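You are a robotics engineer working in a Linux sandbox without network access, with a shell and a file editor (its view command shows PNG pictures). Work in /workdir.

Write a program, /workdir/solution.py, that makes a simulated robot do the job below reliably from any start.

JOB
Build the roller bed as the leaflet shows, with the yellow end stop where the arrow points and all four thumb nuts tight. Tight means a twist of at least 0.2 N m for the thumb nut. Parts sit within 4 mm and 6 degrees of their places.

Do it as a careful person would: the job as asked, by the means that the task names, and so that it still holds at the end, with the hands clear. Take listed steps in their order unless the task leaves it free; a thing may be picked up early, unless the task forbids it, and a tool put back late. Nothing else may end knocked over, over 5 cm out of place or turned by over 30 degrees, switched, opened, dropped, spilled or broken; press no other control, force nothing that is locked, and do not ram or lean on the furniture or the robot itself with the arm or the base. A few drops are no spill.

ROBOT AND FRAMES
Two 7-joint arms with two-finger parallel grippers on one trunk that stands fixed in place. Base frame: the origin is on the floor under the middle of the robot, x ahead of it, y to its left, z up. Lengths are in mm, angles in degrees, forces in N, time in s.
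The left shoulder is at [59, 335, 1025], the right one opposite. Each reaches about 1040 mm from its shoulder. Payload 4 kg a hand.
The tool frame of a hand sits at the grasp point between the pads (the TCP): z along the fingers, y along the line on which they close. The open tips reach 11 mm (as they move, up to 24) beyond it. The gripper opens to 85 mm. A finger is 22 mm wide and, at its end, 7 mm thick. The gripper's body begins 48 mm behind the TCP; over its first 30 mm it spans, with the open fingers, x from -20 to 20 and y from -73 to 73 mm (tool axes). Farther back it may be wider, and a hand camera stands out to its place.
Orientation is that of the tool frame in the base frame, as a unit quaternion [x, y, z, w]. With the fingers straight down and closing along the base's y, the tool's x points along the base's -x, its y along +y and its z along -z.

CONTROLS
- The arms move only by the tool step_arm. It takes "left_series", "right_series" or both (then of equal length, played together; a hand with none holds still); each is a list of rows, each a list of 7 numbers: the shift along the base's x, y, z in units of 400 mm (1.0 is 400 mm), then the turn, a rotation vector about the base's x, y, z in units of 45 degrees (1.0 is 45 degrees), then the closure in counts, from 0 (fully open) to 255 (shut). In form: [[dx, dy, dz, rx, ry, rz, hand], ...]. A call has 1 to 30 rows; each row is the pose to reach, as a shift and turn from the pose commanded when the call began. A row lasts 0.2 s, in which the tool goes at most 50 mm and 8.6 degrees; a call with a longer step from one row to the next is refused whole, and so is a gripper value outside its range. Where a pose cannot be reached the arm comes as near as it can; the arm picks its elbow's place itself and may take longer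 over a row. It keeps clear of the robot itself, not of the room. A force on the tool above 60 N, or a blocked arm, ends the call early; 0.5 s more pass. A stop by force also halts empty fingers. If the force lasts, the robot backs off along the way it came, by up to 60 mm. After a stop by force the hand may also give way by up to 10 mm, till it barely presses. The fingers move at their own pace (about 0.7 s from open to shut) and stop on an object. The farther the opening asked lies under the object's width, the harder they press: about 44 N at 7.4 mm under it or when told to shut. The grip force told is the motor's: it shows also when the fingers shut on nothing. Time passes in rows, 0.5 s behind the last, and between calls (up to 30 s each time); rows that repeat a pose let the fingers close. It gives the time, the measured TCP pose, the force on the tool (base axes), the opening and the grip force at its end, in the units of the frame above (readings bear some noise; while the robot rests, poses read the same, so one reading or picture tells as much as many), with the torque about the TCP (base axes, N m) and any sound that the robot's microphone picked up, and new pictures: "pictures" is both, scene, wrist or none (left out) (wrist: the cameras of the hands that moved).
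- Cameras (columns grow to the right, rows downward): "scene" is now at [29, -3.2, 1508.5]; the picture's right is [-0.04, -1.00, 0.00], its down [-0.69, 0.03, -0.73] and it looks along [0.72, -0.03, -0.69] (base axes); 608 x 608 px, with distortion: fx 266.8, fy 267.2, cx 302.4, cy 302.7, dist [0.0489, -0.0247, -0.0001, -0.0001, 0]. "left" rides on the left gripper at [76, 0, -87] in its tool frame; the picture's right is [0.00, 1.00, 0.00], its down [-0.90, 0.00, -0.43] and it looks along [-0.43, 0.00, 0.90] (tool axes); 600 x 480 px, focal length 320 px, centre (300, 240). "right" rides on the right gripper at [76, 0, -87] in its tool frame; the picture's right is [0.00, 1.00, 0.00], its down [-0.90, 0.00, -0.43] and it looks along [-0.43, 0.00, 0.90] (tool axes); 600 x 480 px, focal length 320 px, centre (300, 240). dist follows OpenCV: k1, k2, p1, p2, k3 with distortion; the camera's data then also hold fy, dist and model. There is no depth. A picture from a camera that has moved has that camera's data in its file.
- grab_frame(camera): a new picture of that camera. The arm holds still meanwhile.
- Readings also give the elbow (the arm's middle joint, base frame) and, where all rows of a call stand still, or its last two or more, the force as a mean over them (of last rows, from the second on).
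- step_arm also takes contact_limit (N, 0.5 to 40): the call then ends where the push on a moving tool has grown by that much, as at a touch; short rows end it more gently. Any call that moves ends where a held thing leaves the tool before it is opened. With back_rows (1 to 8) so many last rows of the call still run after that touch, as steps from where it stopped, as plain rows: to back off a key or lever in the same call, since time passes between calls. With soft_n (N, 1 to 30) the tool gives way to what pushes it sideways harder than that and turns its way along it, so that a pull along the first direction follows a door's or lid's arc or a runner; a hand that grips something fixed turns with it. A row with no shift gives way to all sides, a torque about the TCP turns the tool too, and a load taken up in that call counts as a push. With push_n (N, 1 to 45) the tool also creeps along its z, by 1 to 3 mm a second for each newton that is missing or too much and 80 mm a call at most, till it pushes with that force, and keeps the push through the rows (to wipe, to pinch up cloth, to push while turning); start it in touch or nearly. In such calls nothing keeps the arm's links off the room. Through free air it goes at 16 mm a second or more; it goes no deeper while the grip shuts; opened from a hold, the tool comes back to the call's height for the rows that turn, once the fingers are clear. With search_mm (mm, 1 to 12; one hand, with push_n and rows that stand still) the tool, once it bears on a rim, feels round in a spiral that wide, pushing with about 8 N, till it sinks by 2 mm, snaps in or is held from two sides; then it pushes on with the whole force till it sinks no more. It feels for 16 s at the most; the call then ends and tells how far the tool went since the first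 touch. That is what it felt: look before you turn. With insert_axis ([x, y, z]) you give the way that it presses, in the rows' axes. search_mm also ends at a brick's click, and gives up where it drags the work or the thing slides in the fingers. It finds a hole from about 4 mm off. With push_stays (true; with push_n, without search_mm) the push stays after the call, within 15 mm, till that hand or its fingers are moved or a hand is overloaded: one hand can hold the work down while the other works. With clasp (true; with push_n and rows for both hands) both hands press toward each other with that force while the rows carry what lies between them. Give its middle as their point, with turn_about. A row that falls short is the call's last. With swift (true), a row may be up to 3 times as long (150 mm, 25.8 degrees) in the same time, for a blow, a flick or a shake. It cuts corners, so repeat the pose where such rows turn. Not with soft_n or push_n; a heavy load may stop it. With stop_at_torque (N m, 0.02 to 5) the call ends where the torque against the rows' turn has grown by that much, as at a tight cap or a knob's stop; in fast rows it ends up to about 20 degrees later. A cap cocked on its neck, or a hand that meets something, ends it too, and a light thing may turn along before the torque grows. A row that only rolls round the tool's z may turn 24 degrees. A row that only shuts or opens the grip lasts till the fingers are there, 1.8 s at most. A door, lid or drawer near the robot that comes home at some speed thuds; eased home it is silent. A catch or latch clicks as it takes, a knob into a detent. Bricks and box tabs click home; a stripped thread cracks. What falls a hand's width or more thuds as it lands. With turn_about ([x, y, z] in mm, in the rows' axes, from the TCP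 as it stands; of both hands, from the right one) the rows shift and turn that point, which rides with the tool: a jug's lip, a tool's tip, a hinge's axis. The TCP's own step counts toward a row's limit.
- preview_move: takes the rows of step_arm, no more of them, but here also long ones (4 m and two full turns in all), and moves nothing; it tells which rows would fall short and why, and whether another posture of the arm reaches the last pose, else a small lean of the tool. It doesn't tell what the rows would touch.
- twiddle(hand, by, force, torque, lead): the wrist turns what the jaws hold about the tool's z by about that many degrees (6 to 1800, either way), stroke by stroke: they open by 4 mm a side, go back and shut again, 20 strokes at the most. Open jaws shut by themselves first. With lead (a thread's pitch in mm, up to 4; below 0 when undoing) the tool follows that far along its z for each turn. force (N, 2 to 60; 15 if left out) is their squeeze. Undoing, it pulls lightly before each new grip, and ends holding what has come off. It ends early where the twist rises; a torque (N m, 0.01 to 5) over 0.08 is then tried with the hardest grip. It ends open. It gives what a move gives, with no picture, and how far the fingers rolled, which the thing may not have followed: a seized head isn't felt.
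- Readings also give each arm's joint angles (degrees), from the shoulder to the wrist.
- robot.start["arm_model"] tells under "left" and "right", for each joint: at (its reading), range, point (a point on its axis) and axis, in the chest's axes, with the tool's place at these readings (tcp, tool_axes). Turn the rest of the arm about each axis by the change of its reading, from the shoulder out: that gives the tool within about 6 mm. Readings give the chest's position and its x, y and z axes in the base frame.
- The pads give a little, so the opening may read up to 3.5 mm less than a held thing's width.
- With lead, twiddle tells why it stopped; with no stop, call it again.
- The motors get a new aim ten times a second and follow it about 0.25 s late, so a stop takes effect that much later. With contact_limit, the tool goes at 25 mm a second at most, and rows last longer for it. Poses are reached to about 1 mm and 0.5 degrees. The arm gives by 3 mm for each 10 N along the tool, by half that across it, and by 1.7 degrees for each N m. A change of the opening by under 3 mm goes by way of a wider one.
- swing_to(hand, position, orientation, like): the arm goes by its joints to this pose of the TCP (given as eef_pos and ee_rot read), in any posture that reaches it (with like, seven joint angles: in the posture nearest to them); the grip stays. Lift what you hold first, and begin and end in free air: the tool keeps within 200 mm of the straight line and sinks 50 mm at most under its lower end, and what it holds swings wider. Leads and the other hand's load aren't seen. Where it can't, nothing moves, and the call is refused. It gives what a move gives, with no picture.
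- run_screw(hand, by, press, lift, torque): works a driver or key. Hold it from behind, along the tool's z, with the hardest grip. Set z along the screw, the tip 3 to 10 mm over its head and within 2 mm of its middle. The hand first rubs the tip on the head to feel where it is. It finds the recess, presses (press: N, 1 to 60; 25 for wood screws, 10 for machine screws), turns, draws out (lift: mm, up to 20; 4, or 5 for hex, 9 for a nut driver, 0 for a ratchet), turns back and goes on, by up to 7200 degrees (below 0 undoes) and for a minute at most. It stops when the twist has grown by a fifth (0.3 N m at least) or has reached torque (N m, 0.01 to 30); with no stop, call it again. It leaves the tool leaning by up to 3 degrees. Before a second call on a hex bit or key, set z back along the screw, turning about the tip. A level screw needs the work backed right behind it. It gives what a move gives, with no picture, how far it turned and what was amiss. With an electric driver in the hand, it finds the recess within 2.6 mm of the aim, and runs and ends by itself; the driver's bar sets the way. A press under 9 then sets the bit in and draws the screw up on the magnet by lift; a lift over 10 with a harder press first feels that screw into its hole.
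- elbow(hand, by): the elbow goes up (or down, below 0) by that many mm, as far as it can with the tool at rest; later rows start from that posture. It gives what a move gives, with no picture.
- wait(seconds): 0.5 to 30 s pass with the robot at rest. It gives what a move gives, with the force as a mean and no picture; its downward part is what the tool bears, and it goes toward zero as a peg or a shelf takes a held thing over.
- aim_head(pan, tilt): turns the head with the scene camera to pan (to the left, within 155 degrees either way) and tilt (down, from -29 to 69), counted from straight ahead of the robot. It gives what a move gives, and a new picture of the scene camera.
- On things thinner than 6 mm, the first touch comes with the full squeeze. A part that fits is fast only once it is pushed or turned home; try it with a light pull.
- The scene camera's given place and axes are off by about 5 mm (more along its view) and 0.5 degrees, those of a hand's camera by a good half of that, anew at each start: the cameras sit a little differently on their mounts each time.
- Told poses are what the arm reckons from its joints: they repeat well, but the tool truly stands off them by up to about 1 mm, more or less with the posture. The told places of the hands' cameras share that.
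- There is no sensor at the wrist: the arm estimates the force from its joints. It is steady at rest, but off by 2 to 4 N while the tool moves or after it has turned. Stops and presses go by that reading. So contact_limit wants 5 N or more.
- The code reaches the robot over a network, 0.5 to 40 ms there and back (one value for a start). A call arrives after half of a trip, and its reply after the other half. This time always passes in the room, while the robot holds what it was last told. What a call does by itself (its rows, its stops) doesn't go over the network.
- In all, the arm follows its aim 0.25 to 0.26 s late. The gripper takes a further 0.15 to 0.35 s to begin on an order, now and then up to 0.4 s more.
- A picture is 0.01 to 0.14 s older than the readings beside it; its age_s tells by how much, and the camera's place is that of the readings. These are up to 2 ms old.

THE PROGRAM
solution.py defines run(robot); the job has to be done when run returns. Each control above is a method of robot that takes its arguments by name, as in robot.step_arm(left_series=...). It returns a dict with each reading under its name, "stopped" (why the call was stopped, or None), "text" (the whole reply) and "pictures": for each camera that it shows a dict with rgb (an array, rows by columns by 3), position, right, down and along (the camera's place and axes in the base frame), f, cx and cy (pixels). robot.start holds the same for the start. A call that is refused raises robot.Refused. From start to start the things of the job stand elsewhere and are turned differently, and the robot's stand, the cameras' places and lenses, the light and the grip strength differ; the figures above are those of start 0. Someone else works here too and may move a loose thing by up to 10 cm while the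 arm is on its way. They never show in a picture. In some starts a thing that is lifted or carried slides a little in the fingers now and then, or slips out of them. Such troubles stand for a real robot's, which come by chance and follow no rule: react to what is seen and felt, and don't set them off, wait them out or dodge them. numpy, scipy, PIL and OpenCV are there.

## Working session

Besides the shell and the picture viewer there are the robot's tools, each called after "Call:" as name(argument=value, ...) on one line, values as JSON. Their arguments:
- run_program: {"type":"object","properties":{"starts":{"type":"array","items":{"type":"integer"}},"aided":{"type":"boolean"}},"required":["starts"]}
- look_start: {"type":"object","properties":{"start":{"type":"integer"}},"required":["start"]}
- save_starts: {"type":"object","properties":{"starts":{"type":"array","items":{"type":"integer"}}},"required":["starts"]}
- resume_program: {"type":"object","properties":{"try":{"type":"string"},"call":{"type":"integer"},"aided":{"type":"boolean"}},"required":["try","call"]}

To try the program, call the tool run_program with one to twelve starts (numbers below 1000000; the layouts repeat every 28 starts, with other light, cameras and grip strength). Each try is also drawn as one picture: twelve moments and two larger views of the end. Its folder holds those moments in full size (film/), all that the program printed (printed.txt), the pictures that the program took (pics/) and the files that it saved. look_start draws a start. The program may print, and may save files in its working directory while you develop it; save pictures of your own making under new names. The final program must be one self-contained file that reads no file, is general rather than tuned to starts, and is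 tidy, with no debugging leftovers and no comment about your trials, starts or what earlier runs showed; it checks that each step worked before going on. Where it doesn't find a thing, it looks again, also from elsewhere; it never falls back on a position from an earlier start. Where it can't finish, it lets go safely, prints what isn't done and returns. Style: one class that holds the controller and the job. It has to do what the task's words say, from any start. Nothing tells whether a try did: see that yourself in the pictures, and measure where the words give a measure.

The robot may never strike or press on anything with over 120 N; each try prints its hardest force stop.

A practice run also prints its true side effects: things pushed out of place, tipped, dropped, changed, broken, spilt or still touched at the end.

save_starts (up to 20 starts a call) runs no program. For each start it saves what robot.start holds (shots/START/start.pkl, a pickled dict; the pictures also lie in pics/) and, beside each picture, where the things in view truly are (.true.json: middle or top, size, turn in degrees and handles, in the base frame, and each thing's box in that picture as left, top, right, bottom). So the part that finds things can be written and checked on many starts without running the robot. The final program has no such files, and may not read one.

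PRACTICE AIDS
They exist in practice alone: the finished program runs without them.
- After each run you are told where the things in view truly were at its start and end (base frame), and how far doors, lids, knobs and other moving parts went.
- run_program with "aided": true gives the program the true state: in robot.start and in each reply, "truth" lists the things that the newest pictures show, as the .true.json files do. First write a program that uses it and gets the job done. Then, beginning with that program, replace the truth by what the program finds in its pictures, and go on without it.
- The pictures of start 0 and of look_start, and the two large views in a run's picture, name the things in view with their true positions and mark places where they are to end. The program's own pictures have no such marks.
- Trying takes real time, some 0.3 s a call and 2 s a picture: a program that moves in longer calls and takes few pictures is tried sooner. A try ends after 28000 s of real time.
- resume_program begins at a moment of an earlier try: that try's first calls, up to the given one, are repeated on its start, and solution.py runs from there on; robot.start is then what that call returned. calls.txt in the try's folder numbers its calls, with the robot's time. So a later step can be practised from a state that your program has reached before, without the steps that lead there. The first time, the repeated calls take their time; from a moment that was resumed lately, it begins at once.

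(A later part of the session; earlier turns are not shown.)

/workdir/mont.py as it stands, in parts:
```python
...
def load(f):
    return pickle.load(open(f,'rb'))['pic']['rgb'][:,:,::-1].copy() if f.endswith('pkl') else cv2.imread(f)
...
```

View /workdir/pics/a.png

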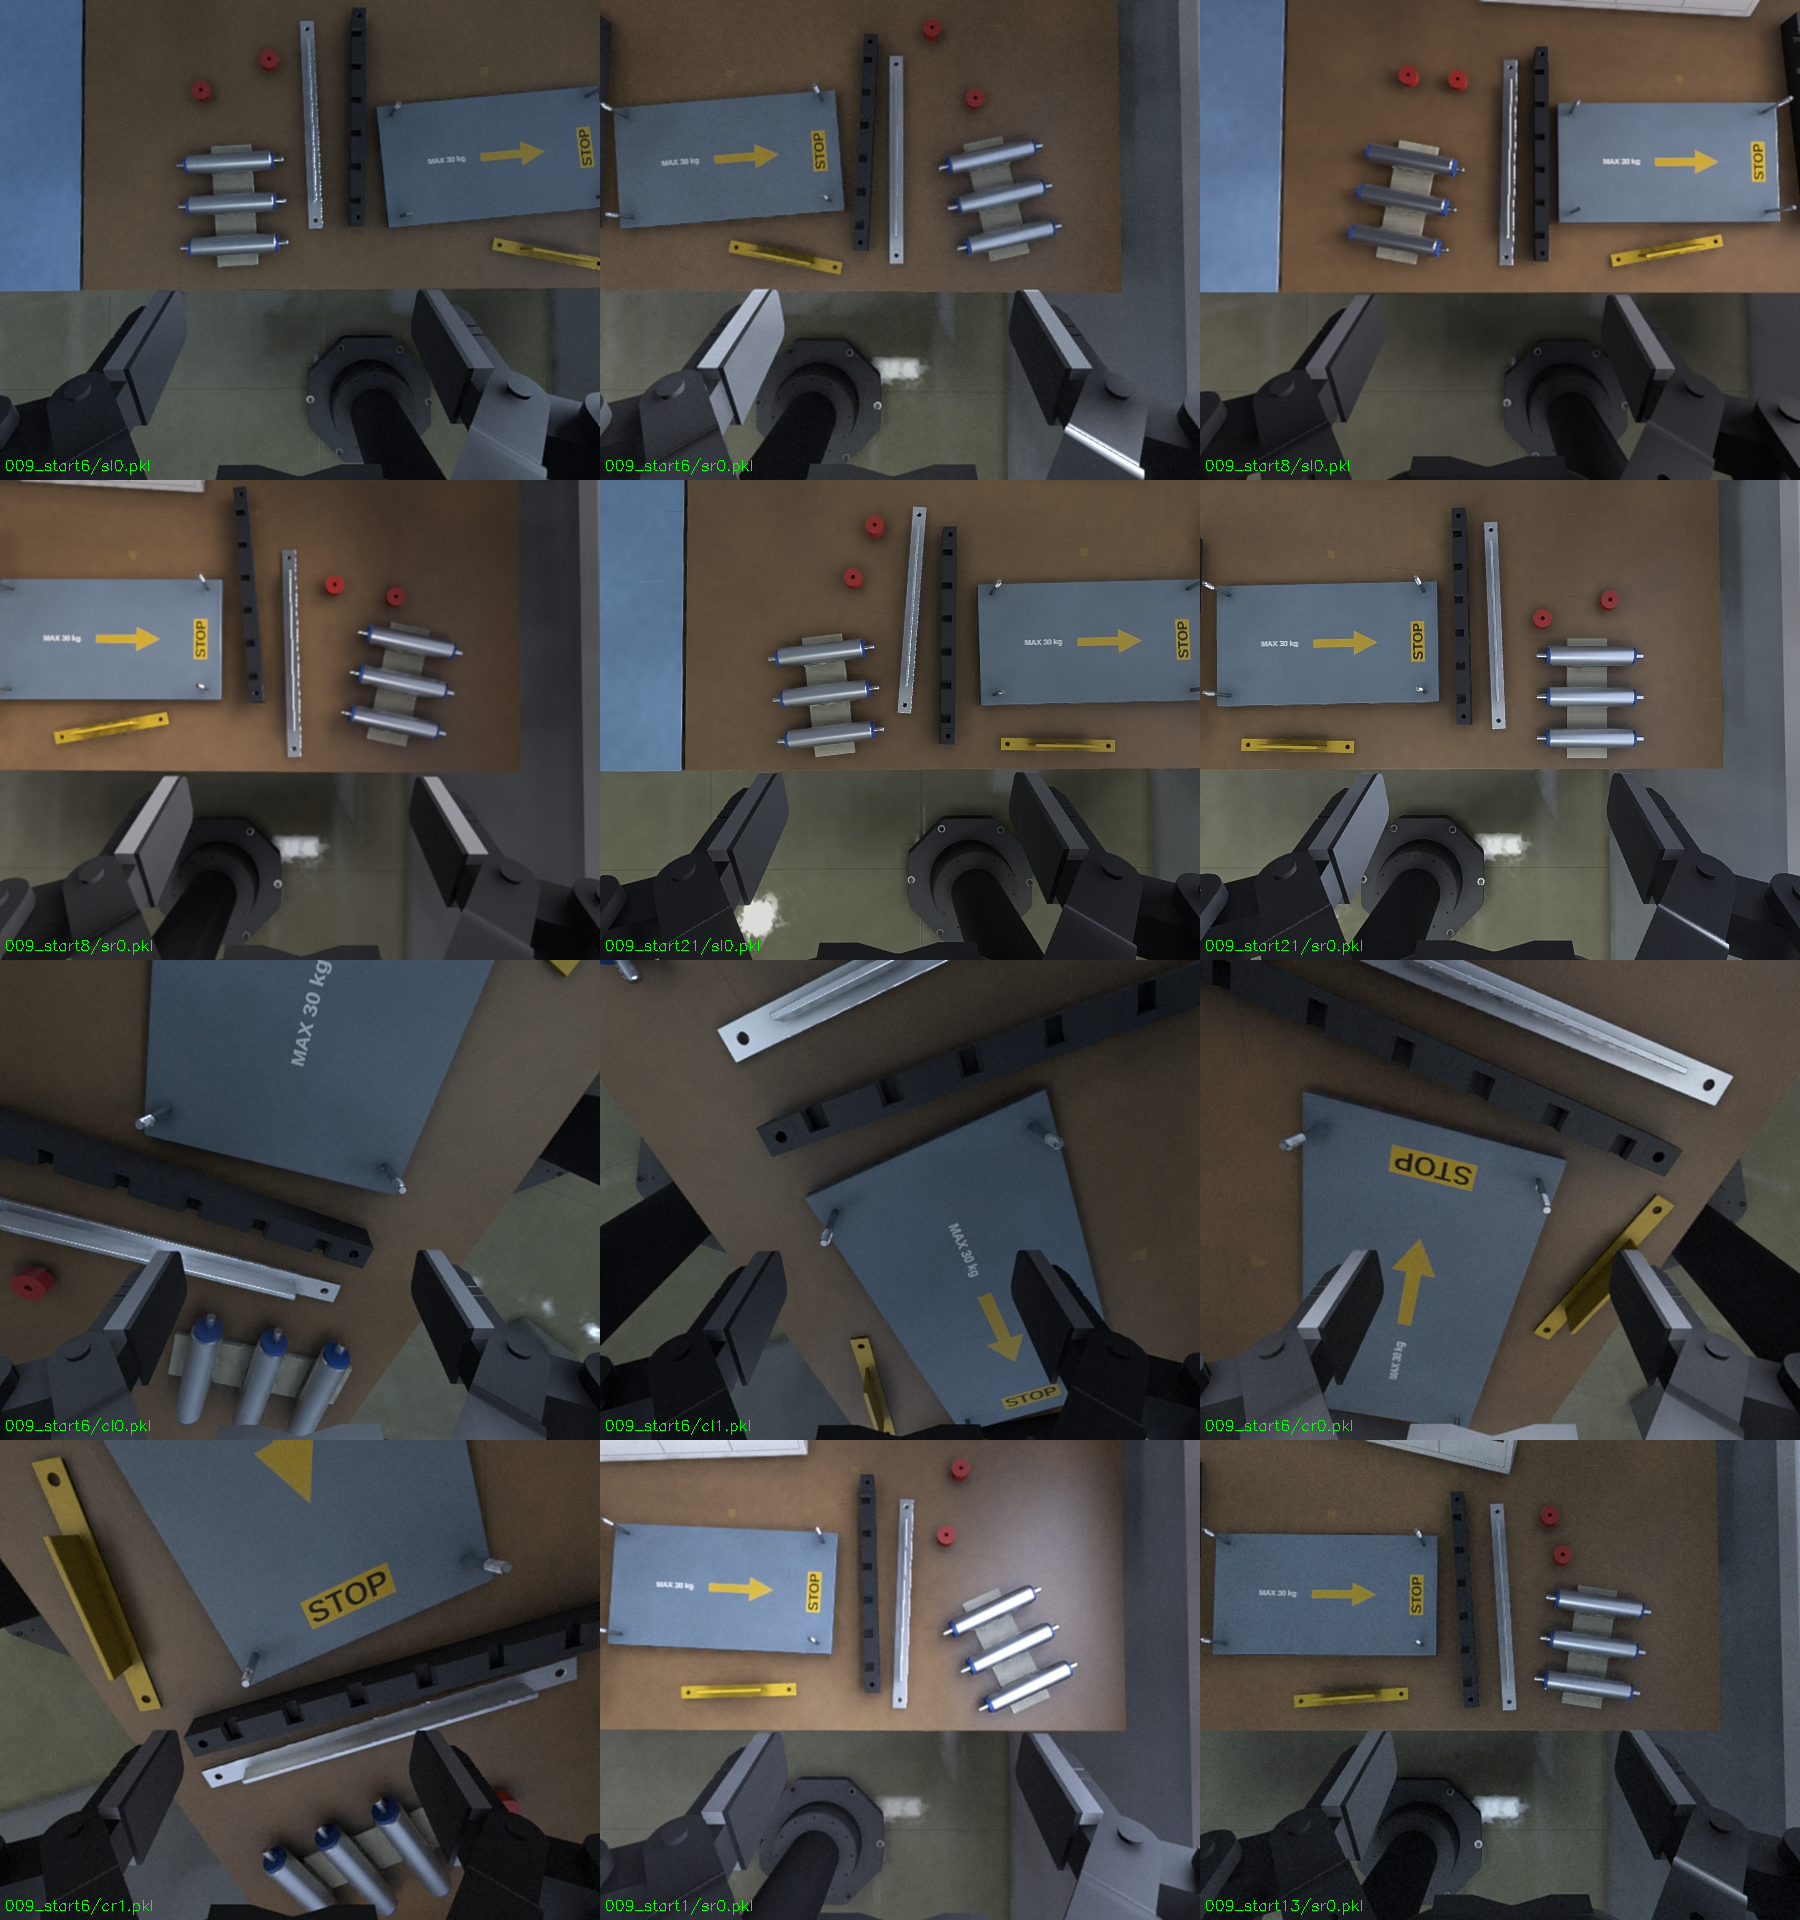

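```bash
cd /workdir && ls && cat meas.py && cat lib0.py && cat vis.py && cat lay.py && cat mont.py
```

```text
lay.py
lib0.py
meas.py
mont.py
pics
runs
shots
solution.py
start0
vis.py
from vis import *
from scipy.spatial.transform import Rotation as Rot
from scipy.ndimage import map_coordinates
import glob
D=dict(pl=165,pw=90,pt=8,sx=145,sy=75,sz=57,sr=3,stop_r=2,a0=-24,a1=36,a2=72,aw=6,ah=18,l0=122,l1=142,lw=30,
 rl=157,rw=10,rh=28,rhole=3.5,rx=145,np=48,nw=7,nd=4,ew=10,
 kl=157,kw=10,kt=3,kf=120,kft=1.5,kh=22,khole=3.6,kx=145,
 el=85,ew2=9,et=3,ef=45,eft=2,eh=32,ehole=3.6,ex=75,
 oz=18.5,orr=13.5,ob=60,oc=63,ocr=12.5,oa=77,oar=3,nr=13.2,nh=18,nb=6,nhole=3.25)
def seg(a,b,n):
    a=np.array(a,float);b=np.array(b,float);t=(np.arange(n)+.5)/n*.9+.05
    return np.hstack([a+t[:,None]*(b-a),np.tile((b-a)/np.linalg.norm(b-a),(n,1))])
def poly(p,z,n): return np.vstack([seg([*p[i],z],[*p[(i+1)%len(p)],z],n[i%len(n)]) for i in range(len(p))])
def rect(x0,x1,y0,y1,z,n): return poly([(x0,y0),(x1,y0),(x1,y1),(x0,y1)],z,n)
def circ(c,r,n,ax=2):
    a=np.arange(n)*2*np.pi/n;i,j=[k for k in range(3) if k!=ax];o=np.zeros((n,6));o[:,:3]=c
    o[:,i]+=r*np.cos(a);o[:,j]+=r*np.sin(a);o[:,3+i]=-np.sin(a);o[:,3+j]=np.cos(a);return o
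def rod(c,r,lo,hi,ax,eye,n):
    e=eye-np.array(c,float);e[ax]=0;d=np.linalg.norm(e);e/=d;a=np.eye(3)[ax];s=np.cross(a,e);k=r/d;o=[]
    for sg in(1,-1):
        q=np.array(c,float)+r*(k*e+sg*np.sqrt(1-k*k)*s);o.append(seg(q+a*lo,q+a*hi,n))
    return np.vstack(o)
def model(kind,d,eye):
    g=type('g',(),d)
    if kind=='base':
        E=[rect(-g.pl,g.pl,-g.pw,g.pw,g.pt,(40,24)),poly([(g.a0,-g.aw),(g.a1,-g.aw),(g.a1,-g.ah),(g.a2,0),(g.a1,g.ah),(g.a1,g.aw),(g.a0,g.aw)],g.pt,(12,4,10,10,4,12,5)),rect(g.l0,g.l1,-g.lw,g.lw,g.pt,(5,12))]
        for i in(1,-1):
            for j in(1,-1):
                E+=[rod([i*g.sx,j*g.sy,0],g.sr,10,54,2,eye,8),circ([i*g.sx,j*g.sy,g.sz],g.stop_r,8)]
        B=[]
    if kind=='rail':
        E=[rect(-g.rl,g.rl,-g.rw,g.rw,g.rh,(50,6)),rect(-g.rl,g.rl,-g.rw,g.rw,0.01,(30,4))]+[circ([i*g.rx,0,g.rh],g.rhole,10) for i in(1,-1)]
        for k in range(6):
            x=(k-2.5)*g.np;E+=[seg([x-g.nw,g.rw,g.rh],[x-g.nw,-g.nd,g.rh],4),seg([x+g.nw,g.rw,g.rh],[x+g.nw,-g.nd,g.rh],4),seg([x-g.nw,-g.nd,g.rh],[x+g.nw,-g.nd,g.rh],4)]
        for i in(1,-1):
            for j in(1,-1): E.append(seg([i*g.rl,j*g.rw,0],[i*g.rl,j*g.rw,g.rh],4))
        B=[((-g.rl,-g.rw,0),(g.rl,g.rw,g.rh))]
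    if kind in('keeper','stop'):
        l,w,t,f,ft,h,ho,x=(g.kl,g.kw,g.kt,g.kf,g.kft,g.kh,g.khole,g.kx) if kind=='keeper' else (g.el,g.ew2,g.et,g.ef,g.eft,g.eh,g.ehole,g.ex)
        E=[rect(-l,l,-w,w,t,(40,6)),rect(-f,f,-ft,ft,h,(30,2))]+[circ([i*x,0,t],ho,10) for i in(1,-1)]
        for i in(1,-1):
            for j in(1,-1): E.append(seg([i*f,j*ft,t],[i*f,j*ft,h],4))
        B=[((-l,-w,0),(l,w,t)),((-f,-ft,t),(f,ft,h))]
    if kind=='roller':
        c=[0,0,g.oz];E=[rod(c,g.orr,-57,57,0,eye,20)]
        for i in(1,-1):
            E+=[circ([i*g.ob,0,g.oz],g.ocr,24,0),circ([i*g.oc,0,g.oz],g.ocr,24,0),circ([i*g.oa,0,g.oz],g.oar,8,0),rod(c,g.oar,i*67,i*76,0,eye,4)]
        B=[]
    if kind=='nut':
        E=[circ([0,0,g.nh],g.nr,24),circ([0,0,g.nb],g.nr,24),circ([0,0,g.nh],g.nhole,10),rod([0,0,0],g.nr,7,17,2,eye,4)];B=[]
    return np.vstack(E),B
def cyls(kind,d):
    g=type('g',(),d)
    if kind=='roller': return [(0,[0,0,g.oz],g.ocr,-g.oc,g.oc),(0,[0,0,g.oz],g.orr,-g.ob+1,g.ob-1),(0,[0,0,g.oz],g.oar,-g.oa,g.oa)]
    if kind=='nut': return [(2,[0,0,0],g.nr,g.nb,g.nh)]
    if kind=='base': return [(2,[i*g.sx,j*g.sy,0],g.sr,g.pt,g.sz-1) for i in(1,-1) for j in(1,-1)]
    return []
def blocked(P,eye,B,C,eps=.15):
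    d=eye-P;out=np.zeros(len(P),bool)
    with np.errstate(all='ignore'):
        for lo,hi in B:
            a=(np.array(lo)+eps-P)/d;b=(np.array(hi)-eps-P)/d
            out|=np.maximum(np.minimum(a,b).max(1),0)<np.minimum(np.maximum(a,b).min(1),1)
        for ax,c,r,lo,hi in C:
            k=[i for i in range(3) if i!=ax];o=(P-c)[:,k];e=d[:,k];A=(e*e).sum(1);Bq=(o*e).sum(1);q=np.sqrt(Bq*Bq-A*((o*o).sum(1)-(r-eps)**2))
            a=(c[ax]+lo+eps-P[:,ax])/d[:,ax];b=(c[ax]+hi-eps-P[:,ax])/d[:,ax]
            out|=np.maximum(np.maximum((-Bq-q)/A,np.minimum(a,b)),0)<np.minimum((-Bq+q)/A,np.maximum(a,b))
    return out
parts=[['base',684,-26,-91],['rail',688,181,-1.5],['keeper',682,251,-1],['rail',701,-227,-3],['keeper',773,-280,1],['stop',546,15,-96],['roller',547,381,-91],['roller',607,381,-91],['roller',667,380,-91],['roller',568,-440,-74],['roller',626,-423,-74],['roller',683,-407,-74],['nut',821,299,0],['nut',750,376,0],['nut',826,-367,0],['nut',769,-368,0]]
files=[f'runs/004_start0/{i}.pkl' for i in (0,1,4,5,6,7)]+[f'runs/005_start0/{n}.pkl' for n in 'l0 r0 rail_a rail_b rail_c rail_d rrail_a rrail_b base_a'.split()]+[f'runs/006_start0/{n}.pkl' for n in 'roll_a nut_a stud_a stop_a stud_b stud_c roll_b rail_e'.split()]
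files=files[6:]
V=[]
mask=np.full((480,600),255,np.uint8)
for s in(1,-1): cv2.fillPoly(mask,[np.array([[300+s*x,y] for x,y in[(98,278),(150,278),(200,330),(300,355),(300,480),(0,480),(0,420),(100,420),(120,400),(98,330)]])],0)
for f in files:
    p=L(f);im=cv2.GaussianBlur((p['rgb']/255.).astype(np.float32)**.7,(0,0),.7)
    V.append(dict(p=p,im=im,R=np.array([p['right'],p['down'],p['along']]).T,t=p['position'],h=int(f.split('/')[-1] in('r0.pkl','rrail_a.pkl','rrail_b.pkl','base_a.pkl')),name=f))
keys=list(D);fixed={'pl','pw','rl','kl','el','oa','nh','kh','eh'}
free=[k for k in keys if k not in fixed]
x=np.concatenate([[0,0,-5,0,0,0,0],np.zeros(7),np.ravel([p[1:] for p in parts]),np.zeros(6*len(V)),[D[k] for k in free]]).astype(float)
x0=x.copy();x0[2]=0
sig=np.concatenate([[3,3,5,.4,.4,.4,.01]*2,[.5,.5,.5]*len(parts),[.4,.4,.4,.06,.06,.06]*len(V),np.full(len(free),3.)])
o1=14;o2=o1+3*len(parts);o3=o2+6*len(V)
def cam(x,vi):
    v=V[vi];c=x[7*v['h']:7*v['h']+7];e=x[o2+6*vi:o2+6*vi+6]
    return v['R']@Rot.from_rotvec(c[3:6]+e[3:],degrees=True).as_matrix(),v['t']+v['R']@(c[:3]+e[:3]),v['p']['f']*(1+c[6])
def ppose(x,pi):
    q=x[o1+3*pi:o1+3*pi+3];a=np.radians(q[2]);return np.array([[np.cos(a),-np.sin(a),0],[np.sin(a),np.cos(a),0],[0,0,1]]),np.array([q[0],q[1],740])
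def dims(x): return {**D,**dict(zip(free,x[o3:]))}
def pj(x,vi,pi,full=False):
    R,t,f=cam(x,vi);Rp,tp=ppose(x,pi);eye=Rp.T@(t-tp);d=dims(x)
    E,B=model(parts[pi][0],d,eye);W=E[:,:3]@Rp.T+tp;C=(W-t)@R;uv=C[:,:2]/C[:,2:]*f+[299.5,239.5]
    if not full: return uv
    C2=C+E[:,3:]@Rp.T@R*.1;T=C2[:,:2]/C2[:,2:]*f+[299.5,239.5]-uv;T/=np.linalg.norm(T,axis=1)[:,None]+1e-12
    ok=(C[:,2]>10)&(uv>6).all(1)&(uv<[593,473]).all(1)&(C[:,2]<330)
    ok[ok]=mask[uv[ok,1].astype(int),uv[ok,0].astype(int)]>0
    if ok.any():
      for k in range(len(parts)):
        Rk,tk=ppose(x,k);ek=Rk.T@(t-tk);ok&=~blocked((W-tk)@Rk,ek,model(parts[k][0],d,ek)[1],cyls(parts[k][0],d))
    return uv,T,ok
def match(im,uv,T,r):
    N=T[:,::-1]*[1,-1];s=np.arange(-r-1,r+1.01,.5)
    q=(uv[:,None,None]+s[None,:,None,None]*N[:,None,None]+np.array([-1,0,1.])[None,None,:,None]*T[:,None,None]).astype(np.float32)
    pr=cv2.remap(im,q[...,0].reshape(len(uv),-1),q[...,1].reshape(len(uv),-1),cv2.INTER_LINEAR).reshape(len(uv),len(s),3,3).mean(2)
    g=np.linalg.norm(pr[:,2:]-pr[:,:-2],axis=2);s=s[1:-1];m=g[:,1:-1];pk=(m>=g[:,:-2])&(m>g[:,2:])
    k=(pk*np.sqrt(m)*np.exp(-.5*(s[1:-1]/(r*.7))**2)).argmax(1);i=np.arange(len(uv));a,b,c=g[i,k],g[i,k+1],g[i,k+2]
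    off=s[k+1]+.25*(a-c)/np.minimum(a-2*b+c,-1e-9)
    return N,off,np.where(pk[i,k],np.clip(b/.05,0,1)*(b>.012),0)
for it,r in enumerate([8,6,5,4,3,3,2,2,2,2]):
    H=np.diag(1/sig**2);
    if it<3: H[o3:,o3:]*=1e4
    gvec=H@(x0-x);res=[];draw={}
    for vi in range(len(V)):
        for pi in range(len(parts)):
            uv,T,ok=pj(x,vi,pi,True)
            if ok.sum()<5: continue
            N,off,w=match(V[vi]['im'],uv[ok],T[ok],r);w=w/(1+(off/(r*.2))**2)/(r*.25)**2/3;off=np.where(w>0,off,0)
            idx=list(range(7*V[vi]['h'],7*V[vi]['h']+7))+list(range(o1+3*pi,o1+3*pi+3))+list(range(o2+6*vi,o2+6*vi+6))+[o3+i for i,k in enumerate(free) if {'base':k[0] in'psal','rail':k[0]=='r' or k in('np','nw','nd'),'keeper':k[0]=='k','stop':k[0]=='e','roller':k[0]=='o','nut':k[0]=='n'}[parts[pi][0]]]
            J=np.zeros((ok.sum(),len(idx)))
            for a,j in enumerate(idx):
                y=x.copy();y[j]+=1e-3;J[:,a]=((pj(y,vi,pi)-uv)[ok]*N).sum(1)/1e-3
            H[np.ix_(idx,idx)]+=J.T@(J*w[:,None]);gvec[idx]+=J.T@(w*off);res+=list(off[w>0]);draw.setdefault(vi,[]).append((uv[ok],off,w))
    x+=np.linalg.solve(H,gvec);print(it,np.median(np.abs(res)),x[:14].round(3))
sd=np.sqrt(np.diag(np.linalg.inv(H)))
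print({k:(round(float(v),2),round(float(s),2)) for k,v,s in zip(free,x[o3:],sd[o3:])})
print(x[o1:o2].reshape(-1,3).round(2));print(x[o2:o3].reshape(-1,6).round(2))
for vi in draw:
    im=cv2.resize(V[vi]['p']['rgb'][:,:,::-1],None,fx=2,fy=2,interpolation=cv2.INTER_CUBIC)
    for uv,off,w in draw[vi]:
        for q,o,ww in zip(uv,off,w): cv2.circle(im,tuple(((q*2+.5)*16).astype(int)),16,(0,255,0) if ww>0 and abs(o)<.6 else (0,0,255),-1,cv2.LINE_AA,4)
    cv2.imwrite('pics/m_'+V[vi]['name'].split('/')[-1][:-4]+'.png',im)
import numpy as np, pickle, cv2
from scipy.spatial.transform import Rotation as Rot
DOWN=Rot.from_quat([0,1,0,0])
def ori(yaw=0,pitch=0):
    return Rot.from_euler('z',yaw,degrees=True)*Rot.from_euler('y',pitch,degrees=True)*DOWN
class R:
    def __init__(s,robot):
        s.r=robot; s.last=robot.start; s.g={'left':0,'right':0}; s.n=0; s.c={}
    def pose(s,h):
        return np.array(s.last[h+'_eef_pos'],float),Rot.from_quat(s.last[h+'_ee_rot'])
    def sync(s,h):
        p,R=s.pose(h); y=R.apply([0,1,0]); yaw=(np.degrees(np.arctan2(y[1],y[0]))-90)%360
        z=R.apply([0,0,1]); u=np.array([np.cos(np.radians(yaw)),np.sin(np.radians(yaw)),0])
        s.c[h]=(p,yaw,np.degrees(np.arctan2(-z@u,-z[2])))
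    def home(s):
        for h,sg in(('left',1),('right',-1)):
            s.last=s.r.swing_to(hand=h,position=[560,250*sg,950],orientation=list(ori(180).as_quat()),like=[5,40,0,70,0,70,0]); s.show(h)
            s.c[h]=(np.array([560,250*sg,950.]),180,0)
    def rows(s,h,p,yaw,pitch,step,n=None):
        p0,y0,t0=s.c[h]; R0=ori(y0,t0)
        yaw=y0 if yaw is None else yaw; pitch=t0 if pitch is None else pitch
        d=np.array(p,float)-p0
        n=n or int(max(1,np.ceil(np.linalg.norm(d)/step),np.ceil(np.hypot(yaw-y0,pitch-t0)/8)))
        s.c[h]=(np.array(p,float),yaw,pitch)
        return [[float(x) for x in list(d*k/n/400)+list((ori(y0+(yaw-y0)*k/n,t0+(pitch-t0)*k/n)*R0.inv()).as_rotvec(degrees=True)/45)+[s.g[h]]] for k in range(1,n+1)]
    def go(s,h,p=None,yaw=None,pitch=None,g=None,step=45,hold=0,**kw):
        if g is not None: s.g[h]=g
        rows=s.rows(h,s.c[h][0] if p is None else p,yaw,pitch,step)
        rows+=[rows[-1]]*hold
        s.last=s.r.step_arm(**{h+'_series':rows},**kw)
        s.show(h)
        if s.last['stopped']: s.sync(h)
        return s.last
    def show(s,h):
        l=s.last; e=''
        if h in s.c:
            p,R=s.pose(h); e=(np.round(p-s.c[h][0],1),np.round((R*ori(*s.c[h][1:]).inv()).as_rotvec(degrees=True),2))
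        print(h[0],'t',l['clock'],l[h+'_eef_pos'],*e,'F',l[h+'_contact_force'],'T',l[h+'_wrist_torque'],'w',l[h+'_width'],l[h+'_grasp_force'],'J',[round(j) for j in l[h+'_joint angles']],l['stopped'])
    def pic(s,c,name=None):
        r=s.r.grab_frame(camera=c)
        p=r['pictures'][c]
        pickle.dump({'pic':p,'truth':r.get('truth'),'pose':None if c=='scene' else (s.last[c+'_eef_pos'],s.last[c+'_ee_rot'])},open(f'{name or s.n}.pkl','wb')); s.n+=1
        return r
    def look(r,h,cam,target,yaw,name):
        d=np.array(target,float)-cam
        u=np.array([np.cos(np.radians(yaw)),np.sin(np.radians(yaw)),0])
        pitch=25.5-np.degrees(np.arctan2(d@u,-d[2]))
        p=np.array(cam,float)-ori(yaw,pitch).apply([76,0,-87])
        r.go(h,p,yaw,pitch,hold=2); r.pic(h,name)
    def both(s,targets,hold=2):
        n=1
        for h,(p,yaw,pitch) in targets.items():
            p0,y0,t0=s.c[h]; n=max(n,int(np.ceil(np.linalg.norm(np.array(p)-p0)/45)),int(np.ceil(np.hypot(yaw-y0,pitch-t0)/8)))
        rows={h+'_series':s.rows(h,*t,45,n) for h,t in targets.items()}
        for k in rows: rows[k]+=[rows[k][-1]]*hold
        s.last=s.r.step_arm(**rows)
        for h in targets: s.show(h)
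    def home2(s):
        for h in('left','right'):
            s.sync(h); p,y,t=s.c[h]; y=(y+180)%360-180
            s.c[h]=(p,y+(360 if s.last[h+'_joint angles'][6]<0 else 0),t)
        s.both({'left':([560,260,1080],180,10),'right':([560,-300,1080],180,10)})
import pickle,cv2,numpy as np
def L(f): return pickle.load(open(f if f.endswith('pkl') else f+'.pkl','rb'))['pic']
def proj(p,X):
    d=np.asarray(X,float)-p['position']; z=d@p['along']
    return np.stack([p['cx']+p['f']*(d@p['right'])/z,p['cy']+p['f']*(d@p['down'])/z],-1)
def ray(p,u,v):
    return p['position'],p['along']+p['right']*(u-p['cx'])/p['f']+p['down']*(v-p['cy'])/p['f']
def hit(p,u,v,z):
    o,d=ray(p,u,v);return o+d*(z-o[2])/d[2]
def tri(*obs):
    A=np.zeros((3,3));b=np.zeros(3)
    for p,u,v in obs:
        o,d=ray(p,u,v);d/=np.linalg.norm(d);M=np.eye(3)-np.outer(d,d);A+=M;b+=M@o
    return np.linalg.solve(A,b)
def ortho(p,c,yaw,z,w,h,s=10,gamma=1,grid=5):
    a=np.radians(yaw);u=np.array([np.cos(a),np.sin(a),0]);v=np.array([np.sin(a),-np.cos(a),0])
    I,J=np.meshgrid(np.arange(int(w*s))/s-w/2,np.arange(int(h*s))/s-h/2)
    X=np.array([c[0],c[1],z])+I[...,None]*u+J[...,None]*v
    q=proj(p,X).astype(np.float32)
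    im=cv2.remap(p['rgb'][:,:,::-1].copy(),q[...,0],q[...,1],cv2.INTER_CUBIC)
    im=(255*(im/255.)**gamma).astype(np.uint8)
    if grid:
        for i in range(-int(w/2/grid),int(w/2/grid)+1):
            for j in range(-int(h/2/grid),int(h/2/grid)+1):
                cv2.circle(im,(int((i*grid+w/2)*s),int((j*grid+h/2)*s)),2 if (i or j) else 4,(0,255,0),-1)
    return im
import json,pickle,numpy as np,cv2
def things(s):
    T=[]
    for c in ('scene','left','right'):
        for t in json.load(open(f'shots/{s}/pics/000_{c}.true.json'))['things']:
            if not any(u['name']==t['name'] and u['centre']==t['centre'] for u in T): T.append(t)
    return T
if __name__=='__main__':
    ims=[];ims2=[]
    for s in range(28):
        T=things(s)
        im=np.full((200,440,3),255,np.uint8)
        for t in T:
            c=np.array(t['centre'][:2]);a=np.radians(t['yaw']);u=np.array([np.cos(a),np.sin(a)]);v=np.array([-u[1],u[0]])
            P=[c+u*i*t['size'][0]/2+v*j*t['size'][1]/2 for i,j in((1,1),(1,-1),(-1,-1),(-1,1))]
            P=np.array([[220-p[1]/3,(1000-p[0])/3] for p in P])
            col={'roller bed base':(200,120,0),'notched rail':(0,0,0),'keeper strip':(150,150,150),'roller':(255,0,0),'end stop':(0,200,220),'thumb nut':(0,0,255)}.get(t['name'],(0,255,0))
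            cv2.polylines(im,[(P*16).astype(np.int32)],True,col,1,cv2.LINE_AA,4)
        cv2.putText(im,f'{s} n={len(T)}',(3,15),0,.5,(0,0,0))
        cv2.rectangle(im,(0,0),(439,199),(0,0,0))
        ims.append(im)
        st=pickle.load(open(f'shots/{s}/start.pkl','rb'))
        b=[t for t in T if t['name']=='roller bed base'][0]
        print(s,b['centre'],b['size'],b['yaw'],b['foot_top_z'],st['left_eef_pos'],st['right_eef_pos'],st['chest position'],st['head pan, tilt'],st['pictures']['scene']['position'],st['pictures']['left']['f'],set((t['name'],tuple(t['size'])) for t in T if t['name'] not in('roller bed base',)) if s<3 else '')
        ims2.append(cv2.resize(st['pictures']['scene']['rgb'][170:410,100:500,::-1],None,fx=1.2,fy=1.2))
    cv2.imwrite('pics/lay.png',np.vstack([np.hstack(ims[i*4:i*4+4]) for i in range(7)]))
    cv2.imwrite('pics/lay2.png',np.vstack([np.hstack(ims2[i*4:i*4+4]) for i in range(7)]))
import sys,pickle,cv2,numpy as np
def load(f):
    return pickle.load(open(f,'rb'))['pic']['rgb'][:,:,::-1].copy() if f.endswith('pkl') else cv2.imread(f)
out,cols=sys.argv[1],int(sys.argv[2]); ims=[]
for f in sys.argv[3:]:
    im=cv2.resize(load(f),(600,480)); cv2.putText(im,f[-24:],(4,470),0,.5,(0,255,0)); ims.append(im)
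while len(ims)%cols: ims.append(ims[0]*0)
cv2.imwrite(out,np.vstack([np.hstack(ims[i:i+cols]) for i in range(0,len(ims),cols)]))
```

```bash
cd /workdir && cat solution.py && ls runs && ls runs/009_start0 && ls runs/007_start0
```

```text
import numpy as np, pickle, cv2
from scipy.spatial.transform import Rotation as Rot
DOWN=Rot.from_quat([0,1,0,0])
def ori(yaw=0,pitch=0):
    return Rot.from_euler('z',yaw,degrees=True)*Rot.from_euler('y',pitch,degrees=True)*DOWN
class R:
    def __init__(s,robot):
        s.r=robot; s.last=robot.start; s.g={'left':0,'right':0}; s.n=0; s.c={}
    def pose(s,h):
        return np.array(s.last[h+'_eef_pos'],float),Rot.from_quat(s.last[h+'_ee_rot'])
    def sync(s,h):
        p,R=s.pose(h); y=R.apply([0,1,0]); yaw=(np.degrees(np.arctan2(y[1],y[0]))-90)%360
        z=R.apply([0,0,1]); u=np.array([np.cos(np.radians(yaw)),np.sin(np.radians(yaw)),0])
        s.c[h]=(p,yaw,np.degrees(np.arctan2(-z@u,-z[2])))
    def home(s):
        for h,sg in(('left',1),('right',-1)):
            s.last=s.r.swing_to(hand=h,position=[560,250*sg,950],orientation=list(ori(180).as_quat()),like=[5,40,0,70,0,70,0]); s.show(h)
            s.c[h]=(np.array([560,250*sg,950.]),180,0)
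    def rows(s,h,p,yaw,pitch,step,n=None):
        p0,y0,t0=s.c[h]; R0=ori(y0,t0)
        yaw=y0 if yaw is None else yaw; pitch=t0 if pitch is None else pitch
        d=np.array(p,float)-p0
        n=n or int(max(1,np.ceil(np.linalg.norm(d)/step),np.ceil(np.hypot(yaw-y0,pitch-t0)/8)))
        s.c[h]=(np.array(p,float),yaw,pitch)
        return [[float(x) for x in list(d*k/n/400)+list((ori(y0+(yaw-y0)*k/n,t0+(pitch-t0)*k/n)*R0.inv()).as_rotvec(degrees=True)/45)+[s.g[h]]] for k in range(1,n+1)]
    def go(s,h,p=None,yaw=None,pitch=None,g=None,step=45,hold=0,**kw):
        if g is not None: s.g[h]=g
        rows=s.rows(h,s.c[h][0] if p is None else p,yaw,pitch,step)
        rows+=[rows[-1]]*hold
        s.last=s.r.step_arm(**{h+'_series':rows},**kw)
        s.show(h)
        if s.last['stopped']: s.sync(h)
        return s.last
    def show(s,h):
        l=s.last; e=''
        if h in s.c:
            p,R=s.pose(h); e=(np.round(p-s.c[h][0],1),np.round((R*ori(*s.c[h][1:]).inv()).as_rotvec(degrees=True),2))
        print(h[0],'t',l['clock'],l[h+'_eef_pos'],*e,'F',l[h+'_contact_force'],'T',l[h+'_wrist_torque'],'w',l[h+'_width'],l[h+'_grasp_force'],'J',[round(j) for j in l[h+'_joint angles']],l['stopped'])
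    def pic(s,c,name=None):
        r=s.r.grab_frame(camera=c)
        p=r['pictures'][c]
        pickle.dump({'pic':p,'truth':r.get('truth'),'pose':None if c=='scene' else (s.last[c+'_eef_pos'],s.last[c+'_ee_rot'])},open(f'{name or s.n}.pkl','wb')); s.n+=1
        return r
    def look(r,h,cam,target,yaw,name):
        d=np.array(target,float)-cam
        u=np.array([np.cos(np.radians(yaw)),np.sin(np.radians(yaw)),0])
        pitch=25.5-np.degrees(np.arctan2(d@u,-d[2]))
        p=np.array(cam,float)-ori(yaw,pitch).apply([76,0,-87])
        r.go(h,p,yaw,pitch,hold=2); r.pic(h,name)
    def both(s,targets,hold=2):
        n=1
        for h,(p,yaw,pitch) in targets.items():
            p0,y0,t0=s.c[h]; n=max(n,int(np.ceil(np.linalg.norm(np.array(p)-p0)/45)),int(np.ceil(np.hypot(yaw-y0,pitch-t0)/8)))
        rows={h+'_series':s.rows(h,*t,45,n) for h,t in targets.items()}
        for k in rows: rows[k]+=[rows[k][-1]]*hold
        s.last=s.r.step_arm(**rows)
        for h in targets: s.show(h)
    def home2(s):
        for h in('left','right'):
            s.sync(h); p,y,t=s.c[h]; y=(y+180)%360-180
            s.c[h]=(p,y+(360 if s.last[h+'_joint angles'][6]<0 else 0),t)
        s.both({'left':([560,260,1080],180,10),'right':([560,-300,1080],180,10)})
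import sys
def run(robot):
    sys.stdout=open('log.txt','w')
    r=R(robot)
    for h,sg in(('left',1),('right',-1)):
        p=[530,270*sg-20,1110]
        r.last=robot.swing_to(hand=h,position=p,orientation=list(ori(180,27).as_quat()),like=[5,10,0,90,0,55,0]); r.c[h]=(np.array(p,float),180,27); r.show(h)
    r.last=robot.wait(seconds=.5)
    r.pic('left','sl0'); r.pic('right','sr0')
    r.both({'left':([660,120,880],110,0),'right':([660,-190,880],110,0)})
    r.pic('left','cl0'); r.pic('right','cr0')
    r.both({'left':([660,120,880],250,0),'right':([660,-190,880],250,0)})
    r.pic('left','cl1'); r.pic('right','cr1')
    sys.stdout.flush(); sys.stdout=sys.__stdout__
002_start1
004_start0
005_start0
006_start0
007_start0
008_start0
008_start1
008_start15
008_start18
008_start22
008_start6
009_start0
009_start1
009_start13
009_start15
009_start18
009_start21
009_start6
009_start8
calls.txt
cl0.pkl
cl1.pkl
cr0.pkl
cr1.pkl
film
film.png
log.txt
pics
printed.txt
sl0.pkl
solution.py
sr0.pkl
b1.pkl
b2.pkl
b3.pkl
calls.txt
drag_left.pkl
drag_right.pkl
film
film.png
pics
printed.txt
rail_0.pkl
rail_1.pkl
solution.py
stop_0.pkl
stop_1.pkl
```

```bash
cd /workdir && python3 mont.py pics/m.png 3 runs/009_start0/{sl0,sr0,cl0,cr0,cl1,cr1}.pkl && cat runs/007_start0/solution.py | tail -50 && python3 -c "
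import pickle
d=pickle.load(open('runs/009_start0/sl0.pkl','rb'))
print({k:v for k,v in d['pic'].items() if k!='rgb'}); print(d['truth'][:3] if d['truth'] else None); print(d['pose'])
"
```

```text
        print(h[0],'t',l['clock'],l[h+'_eef_pos'],*e,'F',l[h+'_contact_force'],'T',l[h+'_wrist_torque'],'w',l[h+'_width'],l[h+'_grasp_force'],'J',[round(j) for j in l[h+'_joint angles']],l['stopped'])
    def pic(s,c,name=None):
        r=s.r.grab_frame(camera=c)
        p=r['pictures'][c]
        pickle.dump({'pic':p,'truth':r.get('truth'),'pose':None if c=='scene' else (s.last[c+'_eef_pos'],s.last[c+'_ee_rot'])},open(f'{name or s.n}.pkl','wb')); s.n+=1
        return r
    def look(r,h,cam,target,yaw,name):
        d=np.array(target,float)-cam
        u=np.array([np.cos(np.radians(yaw)),np.sin(np.radians(yaw)),0])
        pitch=25.5-np.degrees(np.arctan2(d@u,-d[2]))
        p=np.array(cam,float)-ori(yaw,pitch).apply([76,0,-87])
        r.go(h,p,yaw,pitch,hold=2); r.pic(h,name)
def cnt(w): return float(np.clip(255*(85.3-w)/85.3*1.0,0,255))
def pick(r,h,x,y,z,yaw,lean,w,name):
    r.go(h,[x,y,z+70],yaw,lean,g=cnt(w))
    r.go(h,[x,y,z],step=20,hold=2)
    r.go(h,g=255,hold=1); r.pic(h,name+'_0')
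    r.go(h,[x,y,z+75],step=15,hold=1); r.pic(h,name+'_1')
def place(r,h,x,y,z,yaw,top,w,name):
    r.go(h,[x,y,max(r.c[h][0][2],top+20)],yaw,step=30)
    r.go(h,[x,y,top+5],step=10,hold=3); r.pic(h,name+'_2')
    r.go(h,[x,y,top-5],step=2,hold=2); r.pic(h,name+'_3')
    r.go(h,[x,y,z],step=4,hold=2,contact_limit=15); r.pic(h,name+'_4')
    r.go(h,g=cnt(w),hold=1)
    r.go(h,[x,y,z+80],step=20,hold=1); r.pic(h,name+'_5')
def run(robot):
    r=R(robot); r.home()
    r.go('left',[500,400,950])
    pick(r,'right',545.9,15.2,775,263.7,0,25,'stop')
    r.go('right',[660,-60,850],268.7,step=30)
    r.go('right',[660,-60,785.5],step=10,hold=2)
    r.go('right',g=cnt(25),hold=1)
    r.go('right',[660,-60,860],step=20)
    a=np.radians(-91.32);u=np.array([np.cos(a),np.sin(a),0]);v=np.array([-u[1],u[0],0]);c=np.array([683.6,-26,0])
    S={'left':c-145*u-75*v,'right':c+145*u-75*v}
    for h in('right','left'):
        r.go(h,S[h]+[0,0,860],180,0,g=cnt(25)); r.go(h,S[h]+[0,0,800],step=15,hold=2)
    for h in S: r.go(h,g=255,hold=1)
    rows={h+'_series':r.rows(h,r.c[h][0]+[-64,0,0],None,None,5,14) for h in S}
    for k in rows: rows[k]+=[rows[k][-1]]*3
    r.last=robot.step_arm(**rows); r.show('left'); r.show('right')
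    c=c+[(r.pose('left')[0][0]+r.pose('right')[0][0])/2-(S['left'][0]+S['right'][0])/2,0,0]; print(c)
    for h in S: r.go(h,g=cnt(25),hold=1)
    for h in S: r.go(h,r.c[h][0]+[0,0,100],step=25,hold=1); r.pic(h,'drag_'+h)
    r.go('right',[500,-400,950])
    r.look('left',[620,60,1020],[620,60,750],180,'b1')
    r.look('left',[620,60,1020],[620,0,750],90,'b2')
    r.look('left',[620,20,1000],[620,20,750],230,'b3')
    r.go('left',[600,181,900],180,0)
    pick(r,'left',688.4,181.1,772,178.37,10,40,'rail')
{'position': array([ 559.2,  250.2, 1221.2]), 'right': array([ 0.0019, -1.    , -0.0016]), 'down': array([-0.9997, -0.0019, -0.0225]), 'along': array([ 0.0225,  0.0016, -0.9997]), 'f': 319.5, 'cx': 300.0, 'cy': 240.0, 'age_s': 0.042}
[{'name': 'roller bed base', 'centre': [684.0, -26.0, 769.0], 'size': [330.0, 180.0, 57.0], 'yaw': -91.0, 'tilt': 0, 'foot_top_z': [740.0, 797.0]}, {'name': 'notched rail', 'centre': [688.0, 181.0, 754.0], 'size': [314.0, 20.0, 28.0], 'yaw': -2.0, 'tilt': 0, 'foot_top_z': [740.0, 768.0]}, {'name': 'keeper strip', 'centre': [682.0, 251.0, 751.0], 'size': [314.0, 20.0, 22.0], 'yaw': -1.0, 'tilt': 0, 'foot_top_z': [740.0, 762.0]}]
([529.9, 250.4, 1109.7], [0.973, 0.001, 0.232, 0.0])
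```

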